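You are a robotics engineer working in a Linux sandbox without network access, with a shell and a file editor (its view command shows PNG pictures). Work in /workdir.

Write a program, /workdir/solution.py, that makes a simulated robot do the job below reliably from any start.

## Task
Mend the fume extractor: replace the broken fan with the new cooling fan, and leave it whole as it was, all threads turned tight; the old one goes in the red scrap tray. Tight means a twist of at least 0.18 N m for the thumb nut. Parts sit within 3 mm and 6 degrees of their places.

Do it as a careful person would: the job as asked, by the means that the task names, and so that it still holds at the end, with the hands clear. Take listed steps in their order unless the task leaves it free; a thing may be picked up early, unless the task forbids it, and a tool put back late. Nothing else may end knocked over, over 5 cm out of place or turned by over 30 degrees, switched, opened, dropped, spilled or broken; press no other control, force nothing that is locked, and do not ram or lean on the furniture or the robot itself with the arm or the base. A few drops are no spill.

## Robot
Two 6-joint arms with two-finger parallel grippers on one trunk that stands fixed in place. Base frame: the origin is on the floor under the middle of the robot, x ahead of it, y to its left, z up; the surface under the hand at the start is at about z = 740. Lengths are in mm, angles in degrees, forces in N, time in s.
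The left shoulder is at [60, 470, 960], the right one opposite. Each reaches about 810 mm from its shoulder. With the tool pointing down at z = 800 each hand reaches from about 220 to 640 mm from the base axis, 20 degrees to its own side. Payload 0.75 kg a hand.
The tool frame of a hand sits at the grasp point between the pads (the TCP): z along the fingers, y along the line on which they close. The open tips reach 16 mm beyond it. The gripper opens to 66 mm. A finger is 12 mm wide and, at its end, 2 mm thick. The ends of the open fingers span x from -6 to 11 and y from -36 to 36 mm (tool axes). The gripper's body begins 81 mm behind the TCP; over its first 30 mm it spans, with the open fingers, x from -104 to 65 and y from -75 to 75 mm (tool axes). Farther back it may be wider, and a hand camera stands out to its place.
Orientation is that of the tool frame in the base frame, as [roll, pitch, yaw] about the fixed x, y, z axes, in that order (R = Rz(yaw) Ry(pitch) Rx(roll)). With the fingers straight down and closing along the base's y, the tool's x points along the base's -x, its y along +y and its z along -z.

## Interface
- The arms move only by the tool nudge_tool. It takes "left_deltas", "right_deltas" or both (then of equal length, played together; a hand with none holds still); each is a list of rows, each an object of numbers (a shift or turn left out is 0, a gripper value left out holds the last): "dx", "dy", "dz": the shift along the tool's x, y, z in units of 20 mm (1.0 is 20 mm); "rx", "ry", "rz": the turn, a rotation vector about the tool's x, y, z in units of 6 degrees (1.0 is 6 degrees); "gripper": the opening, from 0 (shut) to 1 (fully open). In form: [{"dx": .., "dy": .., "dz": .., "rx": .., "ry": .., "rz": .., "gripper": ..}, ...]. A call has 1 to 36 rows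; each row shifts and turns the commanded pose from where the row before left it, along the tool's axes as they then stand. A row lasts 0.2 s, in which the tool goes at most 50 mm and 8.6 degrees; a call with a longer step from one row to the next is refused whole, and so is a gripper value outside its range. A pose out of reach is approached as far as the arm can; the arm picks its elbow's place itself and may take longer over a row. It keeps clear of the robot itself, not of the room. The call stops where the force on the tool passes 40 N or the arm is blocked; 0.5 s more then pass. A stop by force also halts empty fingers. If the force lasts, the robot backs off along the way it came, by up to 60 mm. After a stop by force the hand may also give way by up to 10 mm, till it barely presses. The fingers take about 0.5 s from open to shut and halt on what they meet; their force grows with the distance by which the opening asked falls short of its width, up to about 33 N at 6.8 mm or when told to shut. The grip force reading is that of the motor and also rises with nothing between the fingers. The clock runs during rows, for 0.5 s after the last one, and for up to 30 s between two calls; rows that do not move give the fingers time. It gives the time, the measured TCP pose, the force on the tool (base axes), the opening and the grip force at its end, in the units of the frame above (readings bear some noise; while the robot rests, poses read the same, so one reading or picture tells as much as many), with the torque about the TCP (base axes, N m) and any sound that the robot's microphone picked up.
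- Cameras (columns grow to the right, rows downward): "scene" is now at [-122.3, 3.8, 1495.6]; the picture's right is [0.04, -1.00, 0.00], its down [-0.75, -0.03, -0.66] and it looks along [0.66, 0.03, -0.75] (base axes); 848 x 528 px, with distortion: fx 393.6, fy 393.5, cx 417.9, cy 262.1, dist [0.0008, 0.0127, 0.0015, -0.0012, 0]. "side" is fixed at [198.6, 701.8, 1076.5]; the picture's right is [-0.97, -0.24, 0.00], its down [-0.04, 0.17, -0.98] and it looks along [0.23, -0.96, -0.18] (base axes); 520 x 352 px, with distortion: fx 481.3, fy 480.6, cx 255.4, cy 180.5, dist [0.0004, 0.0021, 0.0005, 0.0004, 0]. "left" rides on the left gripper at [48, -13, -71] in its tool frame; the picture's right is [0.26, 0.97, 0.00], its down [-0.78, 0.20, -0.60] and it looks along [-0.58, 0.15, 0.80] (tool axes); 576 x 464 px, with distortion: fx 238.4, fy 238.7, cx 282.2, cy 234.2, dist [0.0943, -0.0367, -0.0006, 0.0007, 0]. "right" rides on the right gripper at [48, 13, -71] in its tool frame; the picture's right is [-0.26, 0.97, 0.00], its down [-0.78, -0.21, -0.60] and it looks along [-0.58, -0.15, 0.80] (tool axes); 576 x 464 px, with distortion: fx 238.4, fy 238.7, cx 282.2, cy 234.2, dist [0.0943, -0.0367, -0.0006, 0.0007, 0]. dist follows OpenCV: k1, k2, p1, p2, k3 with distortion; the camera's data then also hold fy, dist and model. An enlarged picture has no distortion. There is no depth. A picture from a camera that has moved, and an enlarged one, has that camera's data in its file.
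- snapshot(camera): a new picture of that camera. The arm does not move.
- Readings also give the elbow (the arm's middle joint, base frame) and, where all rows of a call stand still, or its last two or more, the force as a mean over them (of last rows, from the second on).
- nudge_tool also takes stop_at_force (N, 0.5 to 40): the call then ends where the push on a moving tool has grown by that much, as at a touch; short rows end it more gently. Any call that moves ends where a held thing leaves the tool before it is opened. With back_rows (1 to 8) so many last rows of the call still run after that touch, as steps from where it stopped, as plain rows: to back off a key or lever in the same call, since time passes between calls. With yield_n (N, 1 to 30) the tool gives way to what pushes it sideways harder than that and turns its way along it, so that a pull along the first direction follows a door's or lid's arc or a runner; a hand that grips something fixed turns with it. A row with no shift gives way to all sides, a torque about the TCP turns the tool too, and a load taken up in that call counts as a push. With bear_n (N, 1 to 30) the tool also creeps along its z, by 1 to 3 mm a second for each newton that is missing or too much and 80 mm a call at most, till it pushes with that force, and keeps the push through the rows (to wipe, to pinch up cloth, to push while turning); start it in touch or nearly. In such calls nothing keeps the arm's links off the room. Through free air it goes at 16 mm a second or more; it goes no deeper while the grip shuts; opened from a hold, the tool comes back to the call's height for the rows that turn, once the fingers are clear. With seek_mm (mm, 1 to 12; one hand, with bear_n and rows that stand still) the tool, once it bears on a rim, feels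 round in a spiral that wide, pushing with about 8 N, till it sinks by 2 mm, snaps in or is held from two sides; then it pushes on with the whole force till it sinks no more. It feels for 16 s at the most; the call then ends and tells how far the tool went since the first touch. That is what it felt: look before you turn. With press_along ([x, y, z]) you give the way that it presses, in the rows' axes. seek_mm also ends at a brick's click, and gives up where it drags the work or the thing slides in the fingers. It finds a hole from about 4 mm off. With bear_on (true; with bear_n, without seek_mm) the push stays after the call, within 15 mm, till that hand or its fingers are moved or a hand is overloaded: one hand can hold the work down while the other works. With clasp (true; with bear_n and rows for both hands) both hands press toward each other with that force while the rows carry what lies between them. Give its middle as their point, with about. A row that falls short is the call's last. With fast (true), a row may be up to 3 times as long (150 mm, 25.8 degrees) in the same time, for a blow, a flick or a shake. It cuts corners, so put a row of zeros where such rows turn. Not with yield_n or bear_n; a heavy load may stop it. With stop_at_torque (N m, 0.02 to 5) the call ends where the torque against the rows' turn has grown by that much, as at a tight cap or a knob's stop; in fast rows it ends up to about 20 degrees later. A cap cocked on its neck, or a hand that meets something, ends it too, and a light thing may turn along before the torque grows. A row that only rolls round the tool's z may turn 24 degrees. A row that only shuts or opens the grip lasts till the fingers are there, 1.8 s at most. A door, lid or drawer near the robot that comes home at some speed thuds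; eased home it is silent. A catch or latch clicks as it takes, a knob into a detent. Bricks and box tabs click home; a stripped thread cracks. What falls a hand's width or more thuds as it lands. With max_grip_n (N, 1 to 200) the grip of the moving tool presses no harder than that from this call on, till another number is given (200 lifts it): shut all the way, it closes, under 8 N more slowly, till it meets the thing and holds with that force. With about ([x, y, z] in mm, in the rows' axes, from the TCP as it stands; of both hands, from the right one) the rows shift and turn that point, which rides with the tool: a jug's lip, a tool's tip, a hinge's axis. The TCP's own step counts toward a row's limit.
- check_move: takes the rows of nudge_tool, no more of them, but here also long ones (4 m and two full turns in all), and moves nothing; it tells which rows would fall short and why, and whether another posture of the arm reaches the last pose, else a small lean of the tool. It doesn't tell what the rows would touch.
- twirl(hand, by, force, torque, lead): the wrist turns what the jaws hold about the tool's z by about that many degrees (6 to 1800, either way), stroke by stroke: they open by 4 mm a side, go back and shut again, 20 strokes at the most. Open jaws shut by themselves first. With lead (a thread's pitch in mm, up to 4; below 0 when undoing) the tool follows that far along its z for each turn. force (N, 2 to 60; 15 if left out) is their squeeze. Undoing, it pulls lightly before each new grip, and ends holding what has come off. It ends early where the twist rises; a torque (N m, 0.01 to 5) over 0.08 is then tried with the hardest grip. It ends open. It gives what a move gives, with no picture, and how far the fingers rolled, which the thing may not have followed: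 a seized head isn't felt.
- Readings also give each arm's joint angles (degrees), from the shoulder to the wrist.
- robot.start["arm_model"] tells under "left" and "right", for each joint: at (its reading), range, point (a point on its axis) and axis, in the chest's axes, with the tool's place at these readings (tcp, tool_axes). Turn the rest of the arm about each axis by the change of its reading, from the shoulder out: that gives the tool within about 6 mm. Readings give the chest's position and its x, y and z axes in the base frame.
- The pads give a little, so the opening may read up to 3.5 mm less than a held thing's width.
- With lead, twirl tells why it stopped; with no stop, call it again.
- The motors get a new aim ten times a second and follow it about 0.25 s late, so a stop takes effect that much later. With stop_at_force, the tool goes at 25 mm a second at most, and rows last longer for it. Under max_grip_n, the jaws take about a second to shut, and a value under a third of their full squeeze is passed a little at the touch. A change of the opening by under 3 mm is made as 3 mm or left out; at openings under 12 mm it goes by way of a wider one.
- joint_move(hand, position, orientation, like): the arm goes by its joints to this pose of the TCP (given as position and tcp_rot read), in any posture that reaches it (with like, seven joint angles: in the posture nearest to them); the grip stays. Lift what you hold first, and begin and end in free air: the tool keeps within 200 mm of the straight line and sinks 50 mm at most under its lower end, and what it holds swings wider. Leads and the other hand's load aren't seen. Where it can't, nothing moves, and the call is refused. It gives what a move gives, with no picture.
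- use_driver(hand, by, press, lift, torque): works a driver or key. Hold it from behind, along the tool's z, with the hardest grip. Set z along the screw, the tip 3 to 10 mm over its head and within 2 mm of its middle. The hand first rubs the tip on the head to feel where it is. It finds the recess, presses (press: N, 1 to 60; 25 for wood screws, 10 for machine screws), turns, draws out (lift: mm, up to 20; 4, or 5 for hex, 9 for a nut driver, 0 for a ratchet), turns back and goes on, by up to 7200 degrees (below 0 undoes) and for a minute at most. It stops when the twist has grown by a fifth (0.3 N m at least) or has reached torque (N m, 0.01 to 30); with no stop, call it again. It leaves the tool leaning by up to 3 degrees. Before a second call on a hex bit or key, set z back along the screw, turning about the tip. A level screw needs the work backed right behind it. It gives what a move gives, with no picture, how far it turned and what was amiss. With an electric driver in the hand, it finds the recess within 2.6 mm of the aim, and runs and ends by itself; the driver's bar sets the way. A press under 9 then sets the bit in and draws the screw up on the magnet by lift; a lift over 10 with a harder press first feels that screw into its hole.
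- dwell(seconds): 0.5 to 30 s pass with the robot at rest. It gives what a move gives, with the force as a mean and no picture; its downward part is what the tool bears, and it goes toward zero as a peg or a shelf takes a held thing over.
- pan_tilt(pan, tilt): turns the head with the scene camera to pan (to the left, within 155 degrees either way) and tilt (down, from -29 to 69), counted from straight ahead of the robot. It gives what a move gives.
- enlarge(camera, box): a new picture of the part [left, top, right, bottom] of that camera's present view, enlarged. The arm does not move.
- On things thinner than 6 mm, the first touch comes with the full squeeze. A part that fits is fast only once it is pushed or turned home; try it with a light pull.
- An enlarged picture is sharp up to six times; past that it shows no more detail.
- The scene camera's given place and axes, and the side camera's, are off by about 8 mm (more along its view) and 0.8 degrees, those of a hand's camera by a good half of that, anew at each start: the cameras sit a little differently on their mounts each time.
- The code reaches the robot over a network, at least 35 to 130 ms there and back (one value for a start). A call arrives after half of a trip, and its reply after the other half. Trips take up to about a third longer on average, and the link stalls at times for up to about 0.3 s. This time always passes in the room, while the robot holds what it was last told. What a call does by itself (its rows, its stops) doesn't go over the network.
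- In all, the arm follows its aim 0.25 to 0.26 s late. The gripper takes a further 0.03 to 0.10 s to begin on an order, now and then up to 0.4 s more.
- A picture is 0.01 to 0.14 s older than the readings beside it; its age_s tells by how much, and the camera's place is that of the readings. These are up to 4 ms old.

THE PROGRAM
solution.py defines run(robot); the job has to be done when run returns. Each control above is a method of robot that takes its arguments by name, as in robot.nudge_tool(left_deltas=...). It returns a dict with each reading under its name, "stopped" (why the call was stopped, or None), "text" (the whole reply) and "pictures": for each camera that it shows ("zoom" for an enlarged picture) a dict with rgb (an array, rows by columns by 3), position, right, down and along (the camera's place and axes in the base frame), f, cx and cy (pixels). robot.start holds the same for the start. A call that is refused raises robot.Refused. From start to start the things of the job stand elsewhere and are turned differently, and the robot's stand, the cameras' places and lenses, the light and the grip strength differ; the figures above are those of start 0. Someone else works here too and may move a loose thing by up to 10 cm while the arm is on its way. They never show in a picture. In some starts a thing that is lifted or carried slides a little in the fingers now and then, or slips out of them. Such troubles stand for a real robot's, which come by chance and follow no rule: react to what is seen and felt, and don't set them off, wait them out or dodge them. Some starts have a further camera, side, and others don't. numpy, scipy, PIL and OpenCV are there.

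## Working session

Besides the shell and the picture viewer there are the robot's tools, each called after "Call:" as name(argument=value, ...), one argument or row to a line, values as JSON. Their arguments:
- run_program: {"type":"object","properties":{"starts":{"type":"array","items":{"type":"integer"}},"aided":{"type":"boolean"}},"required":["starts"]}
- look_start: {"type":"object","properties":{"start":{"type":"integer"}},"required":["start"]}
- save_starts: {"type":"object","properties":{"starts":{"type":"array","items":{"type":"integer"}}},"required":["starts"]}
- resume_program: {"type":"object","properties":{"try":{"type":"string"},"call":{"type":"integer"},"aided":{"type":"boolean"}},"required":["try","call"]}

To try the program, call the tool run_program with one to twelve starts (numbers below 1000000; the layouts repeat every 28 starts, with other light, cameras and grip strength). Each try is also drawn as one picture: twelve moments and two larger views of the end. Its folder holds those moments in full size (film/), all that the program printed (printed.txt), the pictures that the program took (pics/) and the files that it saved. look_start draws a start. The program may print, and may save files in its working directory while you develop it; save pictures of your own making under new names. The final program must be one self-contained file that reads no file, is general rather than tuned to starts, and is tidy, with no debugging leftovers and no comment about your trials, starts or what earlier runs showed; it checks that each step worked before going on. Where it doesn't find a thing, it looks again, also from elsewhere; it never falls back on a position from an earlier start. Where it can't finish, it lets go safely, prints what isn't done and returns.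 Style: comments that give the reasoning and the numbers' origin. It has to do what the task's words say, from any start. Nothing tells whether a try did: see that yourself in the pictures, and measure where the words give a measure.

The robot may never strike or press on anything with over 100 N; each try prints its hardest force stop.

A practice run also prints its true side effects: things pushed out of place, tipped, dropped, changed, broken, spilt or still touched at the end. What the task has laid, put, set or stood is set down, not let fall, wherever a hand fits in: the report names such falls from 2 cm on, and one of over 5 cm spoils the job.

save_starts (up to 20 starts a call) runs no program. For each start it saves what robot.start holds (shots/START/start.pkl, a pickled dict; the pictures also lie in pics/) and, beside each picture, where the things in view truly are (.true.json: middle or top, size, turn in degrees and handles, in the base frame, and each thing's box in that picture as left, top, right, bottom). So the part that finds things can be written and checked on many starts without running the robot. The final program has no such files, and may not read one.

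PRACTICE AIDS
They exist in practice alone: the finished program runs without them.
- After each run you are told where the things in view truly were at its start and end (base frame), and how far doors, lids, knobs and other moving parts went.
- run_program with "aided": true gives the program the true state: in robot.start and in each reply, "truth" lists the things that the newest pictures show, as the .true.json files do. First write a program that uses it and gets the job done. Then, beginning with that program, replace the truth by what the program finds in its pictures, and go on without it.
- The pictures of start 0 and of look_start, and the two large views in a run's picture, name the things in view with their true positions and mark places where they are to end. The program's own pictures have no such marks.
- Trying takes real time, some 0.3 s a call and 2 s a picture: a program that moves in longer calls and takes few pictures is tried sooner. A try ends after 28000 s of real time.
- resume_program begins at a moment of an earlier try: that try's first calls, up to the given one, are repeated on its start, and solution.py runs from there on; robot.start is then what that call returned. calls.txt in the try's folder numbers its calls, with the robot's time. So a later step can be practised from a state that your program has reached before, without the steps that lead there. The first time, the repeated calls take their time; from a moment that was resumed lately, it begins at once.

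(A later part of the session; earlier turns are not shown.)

```bash
cd /workdir/dev; ls; wc -l p[0-9]_*.py h.py; ls -d /workdir/* | tail -40
```

```text
build.sh
calib.py
cl.sh
creep.py
e41.py
e42.py
e43.py
e44.py
e45.py
e46.py
e47.py
e48.py
e49.py
e50.py
e51.py
e52.py
e53.py
e54.py
e55.py
e56.py
e57.py
e58.py
e59.py
e60.py
e61.py
e62.py
e63.py
ed.py
f.sh
fingerset.pk
fo0.pk
fo1.pk
h.py
l.sh
layerset.pk
lg.sh
lib.py
loady.py
mont.py
nl.sh
nutset.pk
off.py
old
p1_geom.py
p2_vision.py
p3_kin.py
p4_shapes.py
p5_hand.py
p6_bench.py
p7_plan.py
p8_job.py
pic.py
roll.pkl
rp.py
slips.py
sm.sh
sum.py
sv.py
t10.py
t11.py
t12.py
t13.py
t14.py
t15.py
t20.py
t21.py
t22.py
t23.py
t24.py
t25.py
t26.py
t27.py
t28.py
t29.py
t30.py
t31.py
t32.py
t33.py
t34.py
t35.py
t36.py
t37.py
t38.py
t40.py
t41.py
t42.py
t43.py
t44.py
t45.py
t46.py
t47.py
t48.py
t9.py
truth0.py
x.py
x1.txt
x2.txt
x3.txt
x4.txt
x5.txt
xu2.py
    86 p1_geom.py
   330 p2_vision.py
    45 p3_kin.py
   205 p4_shapes.py
   312 p5_hand.py
   436 p6_bench.py
   265 p7_plan.py
   725 p8_job.py
   113 h.py
  2517 total
/workdir/dev
/workdir/dev_bak_032
/workdir/dev_bak_036
/workdir/dev_bak_040
/workdir/dev_bak_044
/workdir/dev_bak_048
/workdir/dev_bak_051
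/workdir/dev_bak_060
/workdir/fallback_051.py
/workdir/pics
/workdir/runs
/workdir/shots
/workdir/solution.py
/workdir/start0
/workdir/truths.txt
```

```bash
cd /workdir/dev; cat p8_*.py
```

```text
# ----------------------------------------------------------------------------------------------
# The job
# ----------------------------------------------------------------------------------------------

FIRM, GENTLE = 200.0, 15.0  # grip limits in N: none, and enough to spin a free nut
SQUEEZE = 9.0  # mm under a thing's width give the full grip; fingers told to shut would flip what slid out of them
TOUCHING = np.zeros(3)  # the force for a move that may touch but isn't to push
TRIES = 10
FAILURES = (Trouble, ValueError, IndexError, cv2.error)  # the others come of a picture that shows too little for a fit
THREAD = 5.8  # mm above the grille at which a nut's thread begins to bear
STROKE = 300.0  # the wrist rolls 175 degrees either way; a stroke moves a nut by 0.8 mm
TWIST = 0.29  # N m, read twice; the joint's friction and the noise take up to 0.08 of that, and 0.18 is asked


class Job:
    def __init__(self, robot):
        self.bench = Bench(robot)
        self.plan = Planner(self.bench)
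        self.home = None  # where the extractor stood at first
        self.fan_side = None  # the seat of the broken fan

    # -- getting about

    def cross(self, hand, goal, opening=None):
        """Go straight up to the height for travel, drawing in if the arm would be too stretched there, then to the goal."""
        rise = [hand.drawn_in(raised(hand.pose()), 7)] if hand.pose()[2, 3] < TRAVEL_Z - 5 else []
        hand.move(*rise, goal, opening=opening, step=35 if self.bench.load(hand) is None else 20, level=self.bench.has_loose_load(hand))

    def park(self, hand):
        """Beside the board, out of the other hand's and the scene camera's way."""
        pose = hand.pose()
        lean = inv(levelled(pose @ DOWN, pose[2, 3])) @ pose if self.bench.has_loose_load(hand) else DOWN
        goal = upright((310, 420 * hand.side, 980), -10 * hand.side) @ lean
        if norm(hand.miss(goal)) > 40:
            self.cross(hand, goal)
            if self.bench.load(hand) is None:  # over many rows, the command drifts from their sum by some mm
                hand.rebase()

    def travel(self, hand, goal, opening=None):
        """Come down on the goal from above."""
        self.park(self.bench.other(hand))
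        self.cross(hand, raised(goal), opening)
        if goal[2, 3] < TRAVEL_Z:
            hand.move(goal, step=15)

    def whole_view(self):
        for hand in self.bench.hands:
            self.park(hand)
        points = self.bench.board_points(50, 20)
        return self.bench.scene_view([points, points + 100 * UP])

    def survey(self, *things):
        """Find the loose things: with the scene camera, and what that doesn't show with the hands' cameras."""
        bench = self.bench
        missing = bench.survey(self.whole_view(), things or bench.loose())
        for hand, x in [(hand, x) for x in (420, 320) for hand in bench.hands[::-1]]:
            if missing:
                self.travel(hand, self.lookout(hand, x, 160, bench.board))
                missing = bench.survey(hand.view(), missing)
        for thing in missing:  # nothing is touched without another look, which then tells more
            thing.missed += 1
            if thing.local is None:
                raise Trouble(f"the {thing.name} was not found")

    def lookout(self, hand, x, y, target):
        """A pose high over the hand's side of the board, the camera looking toward the target."""
        way = target[:2, 3] - (x, y * hand.side)
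        return hand.drawn_in(upright((x, y * hand.side, 930), np.degrees(np.arctan2(way[1], way[0]))) @ DOWN, 2 * SLACK)

    def calibrate(self, hand):
        """Learn how the hand's camera sits, and how far the arm is from its readings."""
        base = self.bench.base
        x, y = base.pose()[:2, 3]
        # Against a plain background over 0.92 of the fingers' edges fit; with the camera 3 mm out, up to 0.85 still do.
        for nearer, aside, least in ((0, 140, 0.92), (90, 130, 0.9), (140, 40, 0.88), (40, 190, 0.85)):
            self.travel(hand, self.lookout(hand, min(x, 430) - nearer, y * hand.side + aside, base.pose()), opening=66)
            try:
                hand.find_fingers(least)
                return self.bench.look(hand, base, within=45, clear=True)  # 6 degrees at 250 mm, and 15 mm
            except Trouble as trouble:
                print(f"Looking from elsewhere, since {trouble}.")
        raise Trouble(f"the {hand.name} hand's camera could not be calibrated")

    def get_ready(self):
        bench = self.bench
        for hand in bench.hands:
            hand.rebase()
            self.park(hand)
        bench.level_scene()
        self.survey(bench.base)
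        for hand in bench.hands:
            self.calibrate(hand)
        self.survey()
        self.home = bench.base.pose()

    # -- taking and leaving things

    def straddle(self, hand, thing, tool):
        """Bring the open fingers over the thing on their way to this pose, looking after each move.

        They clear the cover by only 4 mm, and one that came down on it would topple its loose
        layers. So there they first dip just past its top, which does no harm."""
        bench, root = self.bench, thing.root()
        grip, depth = inv(thing.pose()) @ tool, thing.top() - tool[2, 3] + TIP
        up = unit(UP - tool[:3, 1] * tool[2, 1])  # along the pads, also where the thing lies aslant

        def tips_at(height):
            return shift(*(depth + height) * up) @ thing.pose() @ grip

        def offset():
            """Along the pads, and toward one of them."""
            view = bench.look(hand, root)
            if root is not thing:
                bench.measure(view, thing, [1.5, 1.5, 3, 2, 2, 2 if thing.period else 0])
            across = hand.pose()[:3, 1]
            return np.abs([np.cross(across, up), across] @ hand.miss(tips_at(0)))
        self.travel(hand, tips_at(44), self.plan.opening(thing))
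        bench.look(hand, root)
        for _ in range(4):
            hand.place(tips_at(9), within=2, height=3, tries=2)
            for _ in range(3):
                if np.all(offset() < (2.5 if thing.period else 1.5, 1)):
                    break
                hand.place(tips_at(9), within=0.7, height=4, tries=1)
            if thing.period != 180:
                return
            hand.move(tips_at(-4), step=4, force=TOUCHING)
            if offset()[1] < 3 and hand.miss(tips_at(-4))[2] < 3:
                return
        raise Trouble(f"the fingers don't get past the top of the {thing.name}")

    def grasp(self, hand, thing, tool):
        """Bring the tool to this pose on the thing and take hold."""
        root, grip = thing.root(), inv(thing.pose()) @ tool
        self.straddle(hand, thing, tool)
        hand.move(thing.pose() @ grip, step=6, force=TOUCHING)
        if abs(hand.miss(thing.pose() @ grip)[2]) > 2:
            hand.move(thing.pose() @ grip, force=TOUCHING)
        if hand.miss(thing.pose() @ grip)[2] > 4.5:
            raise Trouble(f"the fingers did not get down beside the {thing.name}")
        hand.play([hand.rest(), self.width(thing) - SQUEEZE], max_grip_n=FIRM)
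        if not self.holds(hand, thing):
            raise Trouble(f"the fingers did not close on the {thing.name}")
        thing.put(hand, inv(hand.pose()) @ thing.pose())
        root.doubt = np.maximum(root.doubt, [1, 1, 0, 0, 0, 1])

    def width(self, thing):
        return 2 * (self.bench.stack if thing is self.bench.base else thing).half[1]

    def holds(self, hand, thing):
        """The pads give a little, so the gap may read 3.5 mm less than the thing's width."""
        return -4 < hand.gap() - self.width(thing) < 2.5

    def lift(self, hand, height):
        """Straight up and slowly, to clear pegs and studs."""
        hand.move(shift(z=height) @ hand.pose(), step=4, force=UP * 0.5)

    def sinks_to(self, hand, goal):
        hand.move(goal, step=3, force=TOUCHING)
        return hand.miss(goal)[2] < 6

    def release(self, hand, thing, host=None):
        """Open and go up till the fingers are clear."""
        bench = self.bench
        pose = thing.pose()
        hand.play([hand.rest(), self.plan.opening(thing)])
        if host is None:
            bench.lay(thing, pose, 2)
        else:
            thing.put(host, inv(host.pose()) @ pose)
            thing.fallen = False
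            host.doubt = np.maximum(host.doubt, [1, 1, 0, 0, 0, 1])
        hand.move(shift(z=thing.top() + TIP + 12 - hand.pose()[2, 3]) @ hand.pose(), step=7, force=TOUCHING)

    def pick(self, thing, stop, lean=36):
        """Take the thing so that it can be left at the stop with no more lean, if need be by way of free spots.

        Gives the hand and the pose that was chosen at the stop."""
        grips = self.plan.grips(thing, lean)
        for _ in range(4):
            choice = self.plan.fetch(thing, grips, stop)
            if choice is not None:
                return self.take(thing, *choice)
            self.set_down(*self.take(thing, *self.plan.relay(thing, grips, stop)))
        raise Trouble(f"the {thing.name} gets no nearer to its place")

    def take(self, thing, hand, grip, poses):
        on_studs = thing.fallen or thing.period == 180 and thing.host is self.bench.base  # or may be
        self.grasp(hand, thing, poses[0] @ grip)
        self.lift(hand, 68 if on_studs else 16)
        self.bench.look(hand)
        return hand, poses[1]

    def put_aside(self, hand, looking=True):
        """Set the hand's load down on the nearest free spot, if need be the way that it lay before."""
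        thing = self.bench.load(hand)
        for stop in (self.plan.aside(thing), self.plan.free_spots(thing, thing.pose()[:3, 3])):
            choice = self.plan.choose(thing, [inv(thing.local)], stop, hands=[hand])
            if choice is not None:
                return self.set_down(hand, choice[2][0], stop.host, looking)
        raise Trouble(f"there is no room for the {thing.name}")

    def move_aside(self, thing, lean=36):
        stop = self.plan.aside(thing)
        # A layer hides the pile from the camera, and a thing that is being turned over tumbles once it is let go.
        self.set_down(*self.pick(thing, stop, lean), stop.host, looking=stop.host is None and not thing.fallen)

    def set_down(self, hand, pose, host=None, looking=True):
        """Leave the hand's load at this pose on the board, in the tray or on a pile."""
        bench, thing = self.bench, self.bench.load(hand)
        local = pose if host is None else inv(host.pose()) @ pose

        def at(height):
            return shift(z=height) @ (local if host is None else host.pose() @ local) @ inv(thing.local)
        self.travel(hand, at(25 if looking and host is None else 55))
        if looking:
            bench.look(hand, host)
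            hand.move(at(8), step=8)
        for height in [-3] if looking else range(46, -4, -7):  # by feel, in steps that can't press hard
            if not self.sinks_to(hand, at(height)):
                break
        self.release(hand, thing, host)
        if looking:
            view = bench.look(hand, thing.root())
            if host is not None:
                bench.measure(view, thing, [5, 5, 3, 3, 3, 5], reach=10)

    def land(self, hand, seat, top, observe):
        """Lower the load onto pins whose tips are `top` mm over its seat, till it is well on them.

        Their tips guide it from about 1 mm off. Where it stays up, the soft arm presses with about 8 N,
        and the next try aims a little aside, since the cameras may be out by as much."""
        base, thing = self.bench.base, self.bench.load(hand)
        ends = np.outer(SIDES, [0.8 * thing.half[0] * bool(thing.period), 0, 0])

        def tips():
            return base.pose() @ shift(*aside, top) @ seat

        def offsets():
            return apply(inv(tips()) @ thing.pose(), ends) - ends

        def is_on():
            observe()
            return offsets()[:, 2].max() < -2
        for k in range(12):
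            aside = 0.6 * np.sqrt(k) * np.array([np.cos(2.4 * k), np.sin(2.4 * k)])  # evenly over a disc 4 mm wide
            hand.place(shift(z=5) @ tips() @ inv(thing.local), step=4, within=2, height=2.5, tries=2)
            for _ in range(5):
                observe()
                if np.linalg.norm(offsets()[:, :2], axis=1).max() < 0.8:
                    break
                hand.trim(thing.pose(), tips())
            for _ in range(int((offsets()[:, 2].mean() + 10) / 1.5)):
                if offsets()[:, 2].mean() > -3.5:
                    hand.trim(thing.pose(), tips(), sink=1.5)
            if is_on():
                return
            if thing.period != 180:  # the cover would swing in the fingers once one end had found its stud
                hand.seek()
                if is_on():
                    return
            hand.move(shift(z=7 - offsets()[:, 2].min()) @ hand.pose(), step=3, force=TOUCHING)
        raise Trouble(f"the {thing.name} does not go on its pins")

    # -- sliding the extractor

    def slide(self, goal):
        """At 10 N it is too heavy to carry, so it is slid, with 6 N of its weight taken off its rubber feet."""
        bench, base = self.bench, self.bench.base
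        choice = self.plan.slide_plan(goal)
        if choice is None:
            raise Trouble("the extractor can't be slid to its place")
        hand, grip = choice
        self.grasp(hand, base, base.pose() @ grip)
        pull = 3.0
        for _ in range(6):
            start = levelled(base.pose(), BOARD_Z)
            if near(start, goal, 8, 6):
                break
            way = goal[:3, 3] - start[:3, 3]
            count = int(max(norm(way) / 5, angle_of(inv(start) @ goal) / 2.5)) + 1
            hand.move(*(between(start, goal, k / count) @ inv(base.local) for k in range(1, count + 1)),
                      force=min(pull, norm(way) / 1.5) * unit(way) + 6 * UP)
            # The soft arm stops 2.5 mm short for each newton that is missing.
            pull = np.clip(pull + (goal - base.pose())[:3, 3] @ unit(way) / 2.5, 0, 14)
        self.release(hand, base)
        bench.lay(base, base.pose(), 6)
        bench.look(hand, base, within=30)

    def make_room(self):
        """Bring the extractor within reach, and the new fan out of its way first if it has to be."""
        bench, fan = self.bench, self.bench.new_fan
        for _ in range(5):
            goal = self.plan.working_pose()
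            if goal is None:
                self.set_down(*self.pick(fan, self.plan.free_spots(fan, (bench.tray.pose()[:3, 3] + fan.pose()[:3, 3]) / 2)))
            elif near(bench.base.pose(), goal, 10, 8):
                return
            else:
                self.slide(goal)
        raise Trouble("the extractor could not be brought within reach")

    def slide_home(self):
        for _ in range(4):
            self.survey(self.bench.base)
            if near(self.bench.base.pose(), self.home, 22, 12):  # 50 mm and 30 degrees would be out of place
< truncated lines 309-425 >
...d, STROKE)], max_grip_n=GENTLE, stop_at_torque=0.15)
        back = hand.rest()
        hand.play([back, self.plan.opening(nut), np.r_[back[:5], aim[5]]])
        return snug

    def tighten(self, hand, nut):
        """One stroke with the full grip, in steps that shrink as the twist grows; tells whether the nut is tight.

        Once it is snug the twist grows by up to 0.027 N m a degree, and at 0.45 N m the whole extractor would turn."""
        hand.place(self.stroke_start(hand, nut, STROKE) @ shift(-1), tries=2)  # nearer the middle of the pads
        first = hand.rest()
        hand.play([first, 0], max_grip_n=FIRM)
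        start, turned, twists = hand.pose(), 0.0, [0.0, 0.0]
        while turned < STROKE - 10 and min(twists[-2:]) < TWIST and self.holds(hand, nut) and norm(hand.miss(start)[:2]) < 6:
            step = np.clip((0.4 - max(twists[-3:])) / 0.027, 2.0, 13.0)
            hand.play([hand.rolled(hand.aim, step)] * 2)
            turned += step
            twists.append(hand.read("torque")[2])
        tight = min(twists[-2:]) >= TWIST and self.holds(hand, nut)
        back = hand.rest()
        hand.play([back, self.plan.opening(nut), np.r_[back[:5], first[5]]])
        return tight

    # -- the cover and the fans

    def open_cover(self):
        for piece in self.bench.cover():
            if piece.host is self.bench.base:
                self.move_aside(piece)

    def note_fans(self, side):
        self.fan_side = side
        self.bench.old_fan.put(self.bench.base, fan_seat(side))
        self.bench.kept_fan.put(self.bench.base, fan_seat(-side))

    def find_broken(self):
        bench, base = self.bench, self.bench.base
        self.note_fans(1)  # either way round, their frames are part of what the open extractor looks like
        for hand in bench.hands:
            self.park(hand)
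        view = bench.scene_view(apply(base.pose(), [(120 * x, 70 * y, z) for x, y in SQUARE for z in (0, 100)]))
        light = {side: bench.hub_light(view, base.pose() @ fan_seat(side)) for side in SIDES}
        if abs(light[1] - light[-1]) < 0.5 or max(light.values()) < 0:
            raise Trouble("it is not plain which fan is broken")
        self.note_fans(min(light, key=light.get))

    def scrap_fan(self):
        bench = self.bench
        if bench.old_fan.host is not bench.tray:
            self.set_down(*self.pick(bench.old_fan, self.plan.in_tray()), bench.tray)

    def fit_fan(self):
        bench, base, fan = self.bench, self.bench.base, self.bench.new_fan
        hand, pose = self.pick(fan, self.plan.on_pegs(self.fan_side), lean=23)
        seat = inv(base.pose()) @ pose
        # The fans stand only 1 mm apart, so it passes its neighbour's top 3 mm farther out.
        for height in (70, 30, 14):
            goal = base.pose() @ shift(3 * self.fan_side, 0, height) @ seat @ inv(fan.local)
            if height == 70:
                self.travel(hand, goal)
            else:
                hand.move(goal, step=8)
            bench.look(hand, base)
        self.land(hand, seat, 6, lambda: bench.look(hand, base))  # the pegs are 6 mm high
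        hand.move(base.pose() @ seat @ shift(z=-3) @ inv(fan.local), step=2.5, force=TOUCHING)
        self.release(hand, fan, base)
        bench.measure(bench.look(hand, base, without=fan), fan, [3, 3, 4, 4, 4, 4])
        off = inv(seat) @ fan.local
        if norm(off[:3, 3]) > 2 or angle_of(off) > 4:
            raise Trouble("the new fan does not sit on its pegs")
        fan.local = seat

    def watch_cover(self, piece):
        """The cover hides the base from its own hand's camera, so two other cameras compare them.

        Neither tells distance well, but they look from different sides."""
        bench, base = self.bench, self.bench.base
        hand, guess = piece.host, piece.pose()
        points = [apply(t.pose(), [(x * t.half[0], y * t.half[1], z) for x, y in SQUARE for z in (0, 50)]) for t in (base, piece)]
        information, pull = [], []
        for view, tilt in ((bench.scene_view(points), 0.15), (bench.other(hand).close_view(points), 3)):
            hiders = view.hiders + [(make_jaws(hand.gap()).joined(GRIPPER), inv(view.pose) @ hand.pose())]
            fit = sight(bench.masked(view, hiders, base), base.shape(True), base.shape(), base.pose(), 20, [10, 10, 10, tilt, tilt, 3])
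            if fit.share > GOOD_FIT:
                view.pose = base.pose() @ inv(fit.pose) @ view.pose
                fit = sight(bench.masked(view, hiders, piece), piece.shape(True), piece.shape(), guess, 8, [4, 4, 4, 3, 3, 3])
            if fit.share > GOOD_FIT:
                information.append(fit.information)
                pull.append(fit.information @ twist(inv(guess) @ fit.pose))
        if not information:
            raise Trouble(f"the {piece.name} can't be made out from the side")
        stiffness = np.diag(1 / np.r_[5, 5, 2, np.radians([3, 3, 3])] ** 2)
        piece.local = piece.local @ untwist(np.linalg.solve(sum(information) + stiffness, sum(pull)))

    def put_on_studs(self, piece):
        bench, base, top = self.bench, self.bench.base, STUD_TOP - piece.seat[2, 3]
        hand, pose = self.pick(piece, Stop([base.pose() @ piece.seat], base), lean=23)
        self.travel(hand, pose @ shift(z=top + 17) @ inv(piece.local))
        watcher, (x, y) = bench.other(hand), pose[:2, 3]
        post = self.lookout(watcher, x - 30, y * watcher.side + 270, pose) @ shift(z=20) @ turn("y", -6)
        watcher.move(watcher.drawn_in(post, SLACK), step=40)
        for _ in range(3):
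            self.watch_cover(piece)
            self.land(hand, piece.seat, top, lambda: self.watch_cover(piece))
            # From here the studs guide it, and a correction would only jam it. Their play lets the
            # shroud's rim catch on the fans, so it first goes just past their tops.
            seated = shift(z=pose[2, 3] - piece.pose()[2, 3]) @ hand.pose()
            if all(self.sinks_to(hand, shift(z=height) @ seated) for height in (FAN_H - 10, -2)):
                self.release(hand, piece, base)
                piece.local = piece.seat
                return
            self.lift(hand, top + 9 - hand.miss(seated)[2])
        raise Trouble(f"the {piece.name} does not go down on the studs")

    def close_cover(self):
        for piece in self.bench.cover()[::-1]:
            if piece.host is not self.bench.base:
                self.put_on_studs(piece)
        self.bench.cover()

    # -- what has fallen

    def likely_places(self):
        """Where the things fell, then where the scene camera shows their colours."""
        bench = self.bench
        yield from (thing.middle() for thing in bench.fallen())
        for thing in bench.fallen():
            yield from bench.patches(bench.unlike(self.whole_view(), thing), thing)[:3]

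    def find_fallen(self):
        """Look closely and from several sides till some of the fallen things show; others may lie under them."""
        bench, visited, seen = self.bench, [], []
        for place in self.likely_places():
            if any(norm((place - other)[:2]) < 40 for other in visited):
                continue
            visited.append(place)
            hand = max(bench.hands, key=lambda hand: hand.slack(shift(*place) @ DOWN))
            for yaw, back in ((0, 40), (-65, 100), (65, 100)):  # a layer on edge only shows from the side
                post = upright((max(place[0], 320), place[1], 960), hand.bearing(shift(*place)) + yaw * hand.side) @ shift(-back) @ DOWN
                try:
                    self.travel(hand, hand.drawn_in(post, SLACK), opening=66)
                except Trouble as trouble:
                    print(f"Looking from elsewhere, since {trouble}.")
                    continue
                seen += bench.spot(hand, place, [thing for thing in bench.fallen() if thing not in seen])
                if bench.fallen()[0] in seen:  # of the layers, the one that was on top
                    break
            if seen:
                return seen
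        raise Trouble(f"the fallen {bench.fallen()[0].name} was not found")

    def settle(self, thing):
        """A fallen thing can stay as it is if it lies face up: free on the board, or at its place on the studs."""
        bench, base, pose = self.bench, self.bench.base, thing.pose()
        if not thing.fallen or thing.tip or tilt_of(pose) > 10:
            return
        off = (inv(base.pose()) @ pose)[:3, 3]
        for side, nut in bench.nuts.items():
            lift = off - nut_seat(side)[:3, 3]
            if nut is thing and norm(lift[:2]) < 7 and lift[2] < 10:
                nut.put(base, nut_seat(side, np.clip(lift[2], 0, THREAD)))
                nut.fallen = False
        if thing in bench.layers and norm(off - thing.seat[:3, 3]) < 4:
            for layer in bench.layers[bench.layers.index(thing):]:  # nothing else could hold it at that height
                layer.put(base, layer.seat)
                layer.fallen = False
        elif abs(pose[2, 3] - BOARD_Z) < 7 and bench.inset(pose[:3, 3]) > 20 and self.plan.can_take(thing):
            thing.fallen = False
            bench.lay(thing, pose, 3)

    def drag(self, thing):
        """Draw a thing that can't be gripped as it lies a little way with the shut fingertips."""
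        hand, tool, way = self.plan.drag_plan(thing)
        touch = inv(thing.pose()) @ tool
        self.travel(hand, shift(z=thing.top() - tool[2, 3] + 55) @ tool, opening=66)
        self.bench.look(hand, thing)
        tool = thing.pose() @ touch
        hand.move(shift(z=12) @ tool, opening=0, step=8)
        self.sinks_to(hand, tool)
        sink = (tool[2, 3] - TIP - BOARD_Z - thing.height) * (20 < tilt_of(thing.pose()) < 78)
        hand.move(shift(*way - sink * UP) @ tool, step=3, force=4 * unit(way) - 5 * UP)
        hand.move(raised(hand.pose()), step=10, force=TOUCHING)
        thing.local = shift(*way) @ thing.local

    def retrieve(self):
        """Get all that has fallen to lie face up and free, the uppermost first."""
        bench, rounds = self.bench, itertools.count()
        while bench.fallen():
            if next(rounds) == 12:
                raise Trouble("what has fallen does not come to lie face up")
            seen = self.find_fallen()
            bench.see_clutter(self.whole_view())
            for thing in seen:
                self.settle(thing)
            if any(thing.fallen for thing in seen):
                thing = min((thing for thing in seen if thing.fallen), key=lambda thing: (thing.fumbled, -thing.middle()[2]))
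                thing.fumbled += 1
                if self.plan.can_take(thing):
                    self.move_aside(thing, max(LEANS))
                else:
                    self.drag(thing)
                thing.fumbled -= 1

    # -- the whole

    def stand_back(self):
        """Leave what is gripped but not carried, note what has slipped out, and take the hands out of the way."""
        bench = self.bench
        for hand in bench.hands:
            thing = bench.load(hand)
            if thing is bench.base:
                self.release(hand, thing)
            elif thing is not None and self.holds(hand, thing):
                self.lift(hand, max(TRAVEL_Z - hand.pose()[2, 3], 0))
            elif thing is not None:
                print(f"The {thing.name} has slipped out of the hand.")
                bench.drop(thing)
            if bench.load(hand) is None and hand.gap() < 36:
                hand.play([hand.rest(), 38])
        for hand in sorted(bench.hands, key=lambda hand: -hand.pose()[2, 3]):
            self.park(hand)

    def empty_hands(self):
        bench = self.bench
        for hand in bench.hands:
            if bench.load(hand) is not None:
                with contextlib.suppress(Trouble):  # then it counts as missed
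                    bench.look(hand)
                thing = bench.load(hand)
                bench.see_clutter(self.whole_view())
                self.put_aside(hand, looking=False)
                if thing.missed:
                    bench.drop(thing)
                self.park(hand)

    def recover(self):
        """See where things are now, and get all that is loose to lie face up on the board."""
        bench = self.bench
        self.empty_hands()
        for thing in (*bench.loose(), *bench.nuts.values()):
            if thing.missed > 1 and thing.local is not None and thing not in (bench.base, bench.tray):
                bench.drop(thing)
        if not bench.fallen():  # or it might cover what is looked for
            self.survey()
        self.retrieve()
        bench.clutter = bench.clutter[:0]

    def check_work(self):
        """With the hands clear, see that the parts are still where they were put."""
        bench = self.bench
        self.survey()
        for part in (bench.old_fan, bench.stack, *bench.nuts.values()):
            bench.measure(bench.scene_view(apply(part.host.pose(), part.host.shape().tops)), part, [3, 3, 3, 3, 3, 3])

    def attempt(self, step):
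        """Do a step; after trouble, stand back, see where things are now and try it again."""
        for tried in range(TRIES):
            try:
                if tried:
                    self.stand_back()
                if tried and self.home is not None:
                    self.recover()
                return step()
            except FAILURES as trouble:
                print(f"Try {tried + 1} failed, since {trouble}.")
        raise Trouble(f"{TRIES} tries failed")

    def give_up(self):
        for step in (self.stand_back, self.empty_hands):
            try:
                step()
            except FAILURES as trouble:
                print(f"The hands may not be clear, since {trouble}.")

    def steps(self):
        return [("find the things", self.get_ready),
                ("bring the extractor within reach", self.make_room),
                ("take off the first nut", lambda: self.unscrew(-1)),
                ("take off the second nut", lambda: self.unscrew(1)),
                ("lift off the cover", self.open_cover),
                ("find the broken fan", self.find_broken),
                ("put the broken fan in the scrap tray", self.scrap_fan),
                ("fit the new fan", self.fit_fan),
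                ("put the cover back", self.close_cover),
                ("screw on the first nut", lambda: self.screw_on(1)),
                ("screw on the second nut", lambda: self.screw_on(-1)),
                ("slide the extractor back", self.slide_home),
                ("check the work", self.check_work)]


def run(robot):
    job = Job(robot)
    steps = job.steps()
    for done, (_, step) in enumerate(steps):
        try:
            job.attempt(step)
        except Trouble:
            job.give_up()
            print("Not done: " + "; ".join(name for name, _ in steps[done:]) + ".")
            return
    print("The extractor is mended and the broken fan lies in the scrap tray.")
```

```bash
cd /workdir/dev; sed -n 305,430p p8_job.py
```

```text
    def slide_home(self):
        for _ in range(4):
            self.survey(self.bench.base)
            if near(self.bench.base.pose(), self.home, 22, 12):  # 50 mm and 30 degrees would be out of place
                return
            self.slide(self.home)
        raise Trouble("the extractor did not slide back")

    # -- the nuts

    def nut_hand(self, side):
        tool = self.bench.base.pose() @ nut_seat(side) @ NUT_GRIP
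        return max(self.bench.hands, key=lambda hand: hand.slack(tool))

    def stroke_start(self, hand, nut, angle):
        """The tool on the nut, rolled back by half of the coming stroke."""
        tool = levelled(nut.pose(), nut.pose()[2, 3]) @ NUT_GRIP
        return upright(nut.pose()[:3, 3], hand.bearing(tool) + angle / 2) @ NUT_GRIP

    def nut_lift(self, hand, side, turned=True):
        """Look how many mm the nut stands above the grille.

        The camera tells the way to the nut far better than its distance. So the line of sight is cut
        with the nut's known height before it is turned, which tells where its stud is, and later with that stud."""
        bench, base, nut = self.bench, self.bench.base, self.bench.nuts[side]
        base.doubt = np.maximum(base.doubt, [4, 4, 0, 0, 0, 3])  # a stroke may have shifted it
        view, before, seat = bench.look(hand, base), nut.local[:3, 3], nut_seat(side)[:3, 3]
        bench.measure(view, nut, [1.5, 1.5, 3, 0.5, 0.5, 0])
        eye = (inv(base.pose()) @ view.pose)[:3, 3] - NUT_H * UP
        ray = (nut.local[:3, 3] - eye) / (nut.local[2, 3] - eye[2])  # per mm of height
        height = eye[2] + (before - eye)[:2] @ ray[:2] / (ray[:2] @ ray[:2]) if turned else before[2]
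        lift = np.clip(height - seat[2], 0, THREAD)
        nut.local = shift(*(eye + ray * (seat[2] + lift - eye[2])))
        if norm((nut.local[:3, 3] - seat)[:2]) > 5:
            bench.drop(nut)
            raise Trouble("the nut is not seen on its stud")
        return lift

    def reach_nut(self, hand, side, angle):
        nut = self.bench.nuts[side]
        self.travel(hand, shift(z=45) @ self.stroke_start(hand, nut, angle), self.plan.opening(nut))
        self.bench.look(hand, self.bench.base)
        hand.place(shift(z=18) @ self.stroke_start(hand, nut, angle), within=2, height=3, tries=2)
        return self.nut_lift(hand, side, turned=False)

    def comes_off(self, hand, side):
        """Pull at the gripped nut, too lightly to lift the extractor; let go of it if it doesn't follow."""
        bench, nut, seated = self.bench, self.bench.nuts[side], hand.pose()
        on_stud = nut.local
        nut.put(hand, NUT_GRIP)
        try:
            hand.move(shift(z=8) @ seated, step=3, force=TOUCHING)
            bench.look(hand, bench.base)
            if (inv(bench.base.pose() @ nut_seat(side)) @ nut.pose())[2, 3] > 10:
                return True
        except Trouble as trouble:
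            print(f"Taking hold of the nut anew, since {trouble}.")
        nut.put(bench.base, on_stud)
        hand.move(seated, step=3, force=TOUCHING)
        hand.play([hand.rest(), self.plan.opening(nut)])
        return False

    def unscrew(self, side):
        bench, nut, hand = self.bench, self.bench.nuts[side], self.nut_hand(side)
        if nut.host is not bench.base:
            return
        lift, spare = self.reach_nut(hand, side, -STROKE), 4
        for _ in range(20):
            hand.place(self.stroke_start(hand, nut, -STROKE), tries=2)
            aim = hand.rest()
            # A free nut rises no farther. Four strokes after it seemed nearly free it surely is.
            spare -= lift > THREAD - 1.6
            if spare > 0:
                hand.play([aim, 0, hand.rolled(aim, -STROKE), self.plan.opening(nut), aim], max_grip_n=FIRM if lift < 0.5 else GENTLE)
                lift = self.nut_lift(hand, side)
                continue
            hand.play([aim, self.width(nut) - SQUEEZE, hand.rolled(aim, -STROKE)], max_grip_n=GENTLE)
            if self.comes_off(hand, side):
                self.lift(hand, 10)
                return self.put_aside(hand)
            lift, spare = self.reach_nut(hand, side, -STROKE), 3
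        raise Trouble("the nut does not come undone")

    def start_nut(self, side):
        """Set a loose nut on its stud."""
        bench, nut, base = self.bench, self.bench.nuts[side], self.bench.base
        hand, pose = self.pick(nut, Stop(nut.turns(base.pose() @ nut_seat(side)), base), lean=0)
        seat = inv(base.pose()) @ pose
        self.travel(hand, pose @ shift(z=70) @ inv(nut.local))
        bench.look(hand, base)  # from up here the camera sees the extractor's outline, not just the slots
        hand.move(base.pose() @ seat @ shift(z=26) @ inv(nut.local), step=12)
        bench.look(hand, base)
        self.land(hand, seat, STUD_TOP - DECK_Z - STACK_H, lambda: bench.look(hand, base))
        hand.move(base.pose() @ seat @ shift(z=THREAD - 3) @ inv(nut.local), step=2.5, force=TOUCHING)
        self.release(hand, nut, base)
        nut.local = nut_seat(side, THREAD)

    def screw_on(self, side):
        nut, quick = self.bench.nuts[side], 0
        if nut.host is not self.bench.base:
            self.start_nut(side)
            quick = 5  # of the 7 strokes that it takes; a quick one on a seated nut would drag the extractor round
        hand = self.nut_hand(side)
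        self.reach_nut(hand, side, STROKE)
        for stroke in range(quick + 12):
            if stroke < quick:
                quick, tight = 0 if self.spin_on(hand, nut) else quick, False
            else:
                tight = self.tighten(hand, nut)
            lift = self.nut_lift(hand, side)
            if tight and lift < 3.5:  # the camera is good to about 2 mm in height
                nut.local = nut_seat(side)
                return hand.move(shift(z=30) @ hand.pose(), step=10)
        raise Trouble("the nut does not come tight")

    def spin_on(self, hand, nut):
        """One quick, light stroke; tells whether the nut got hard to turn before its end."""
        hand.place(self.stroke_start(hand, nut, STROKE), tries=2)
        aim = hand.rest()
        pressed = aim + hand.pushing(aim, -3 * UP)
        snug = hand.play([aim, 0, pressed, hand.rolled(pressed, STROKE)], max_grip_n=GENTLE, stop_at_torque=0.15)
        back = hand.rest()
        hand.play([back, self.plan.opening(nut), np.r_[back[:5], aim[5]]])
        return snug

    def tighten(self, hand, nut):
```

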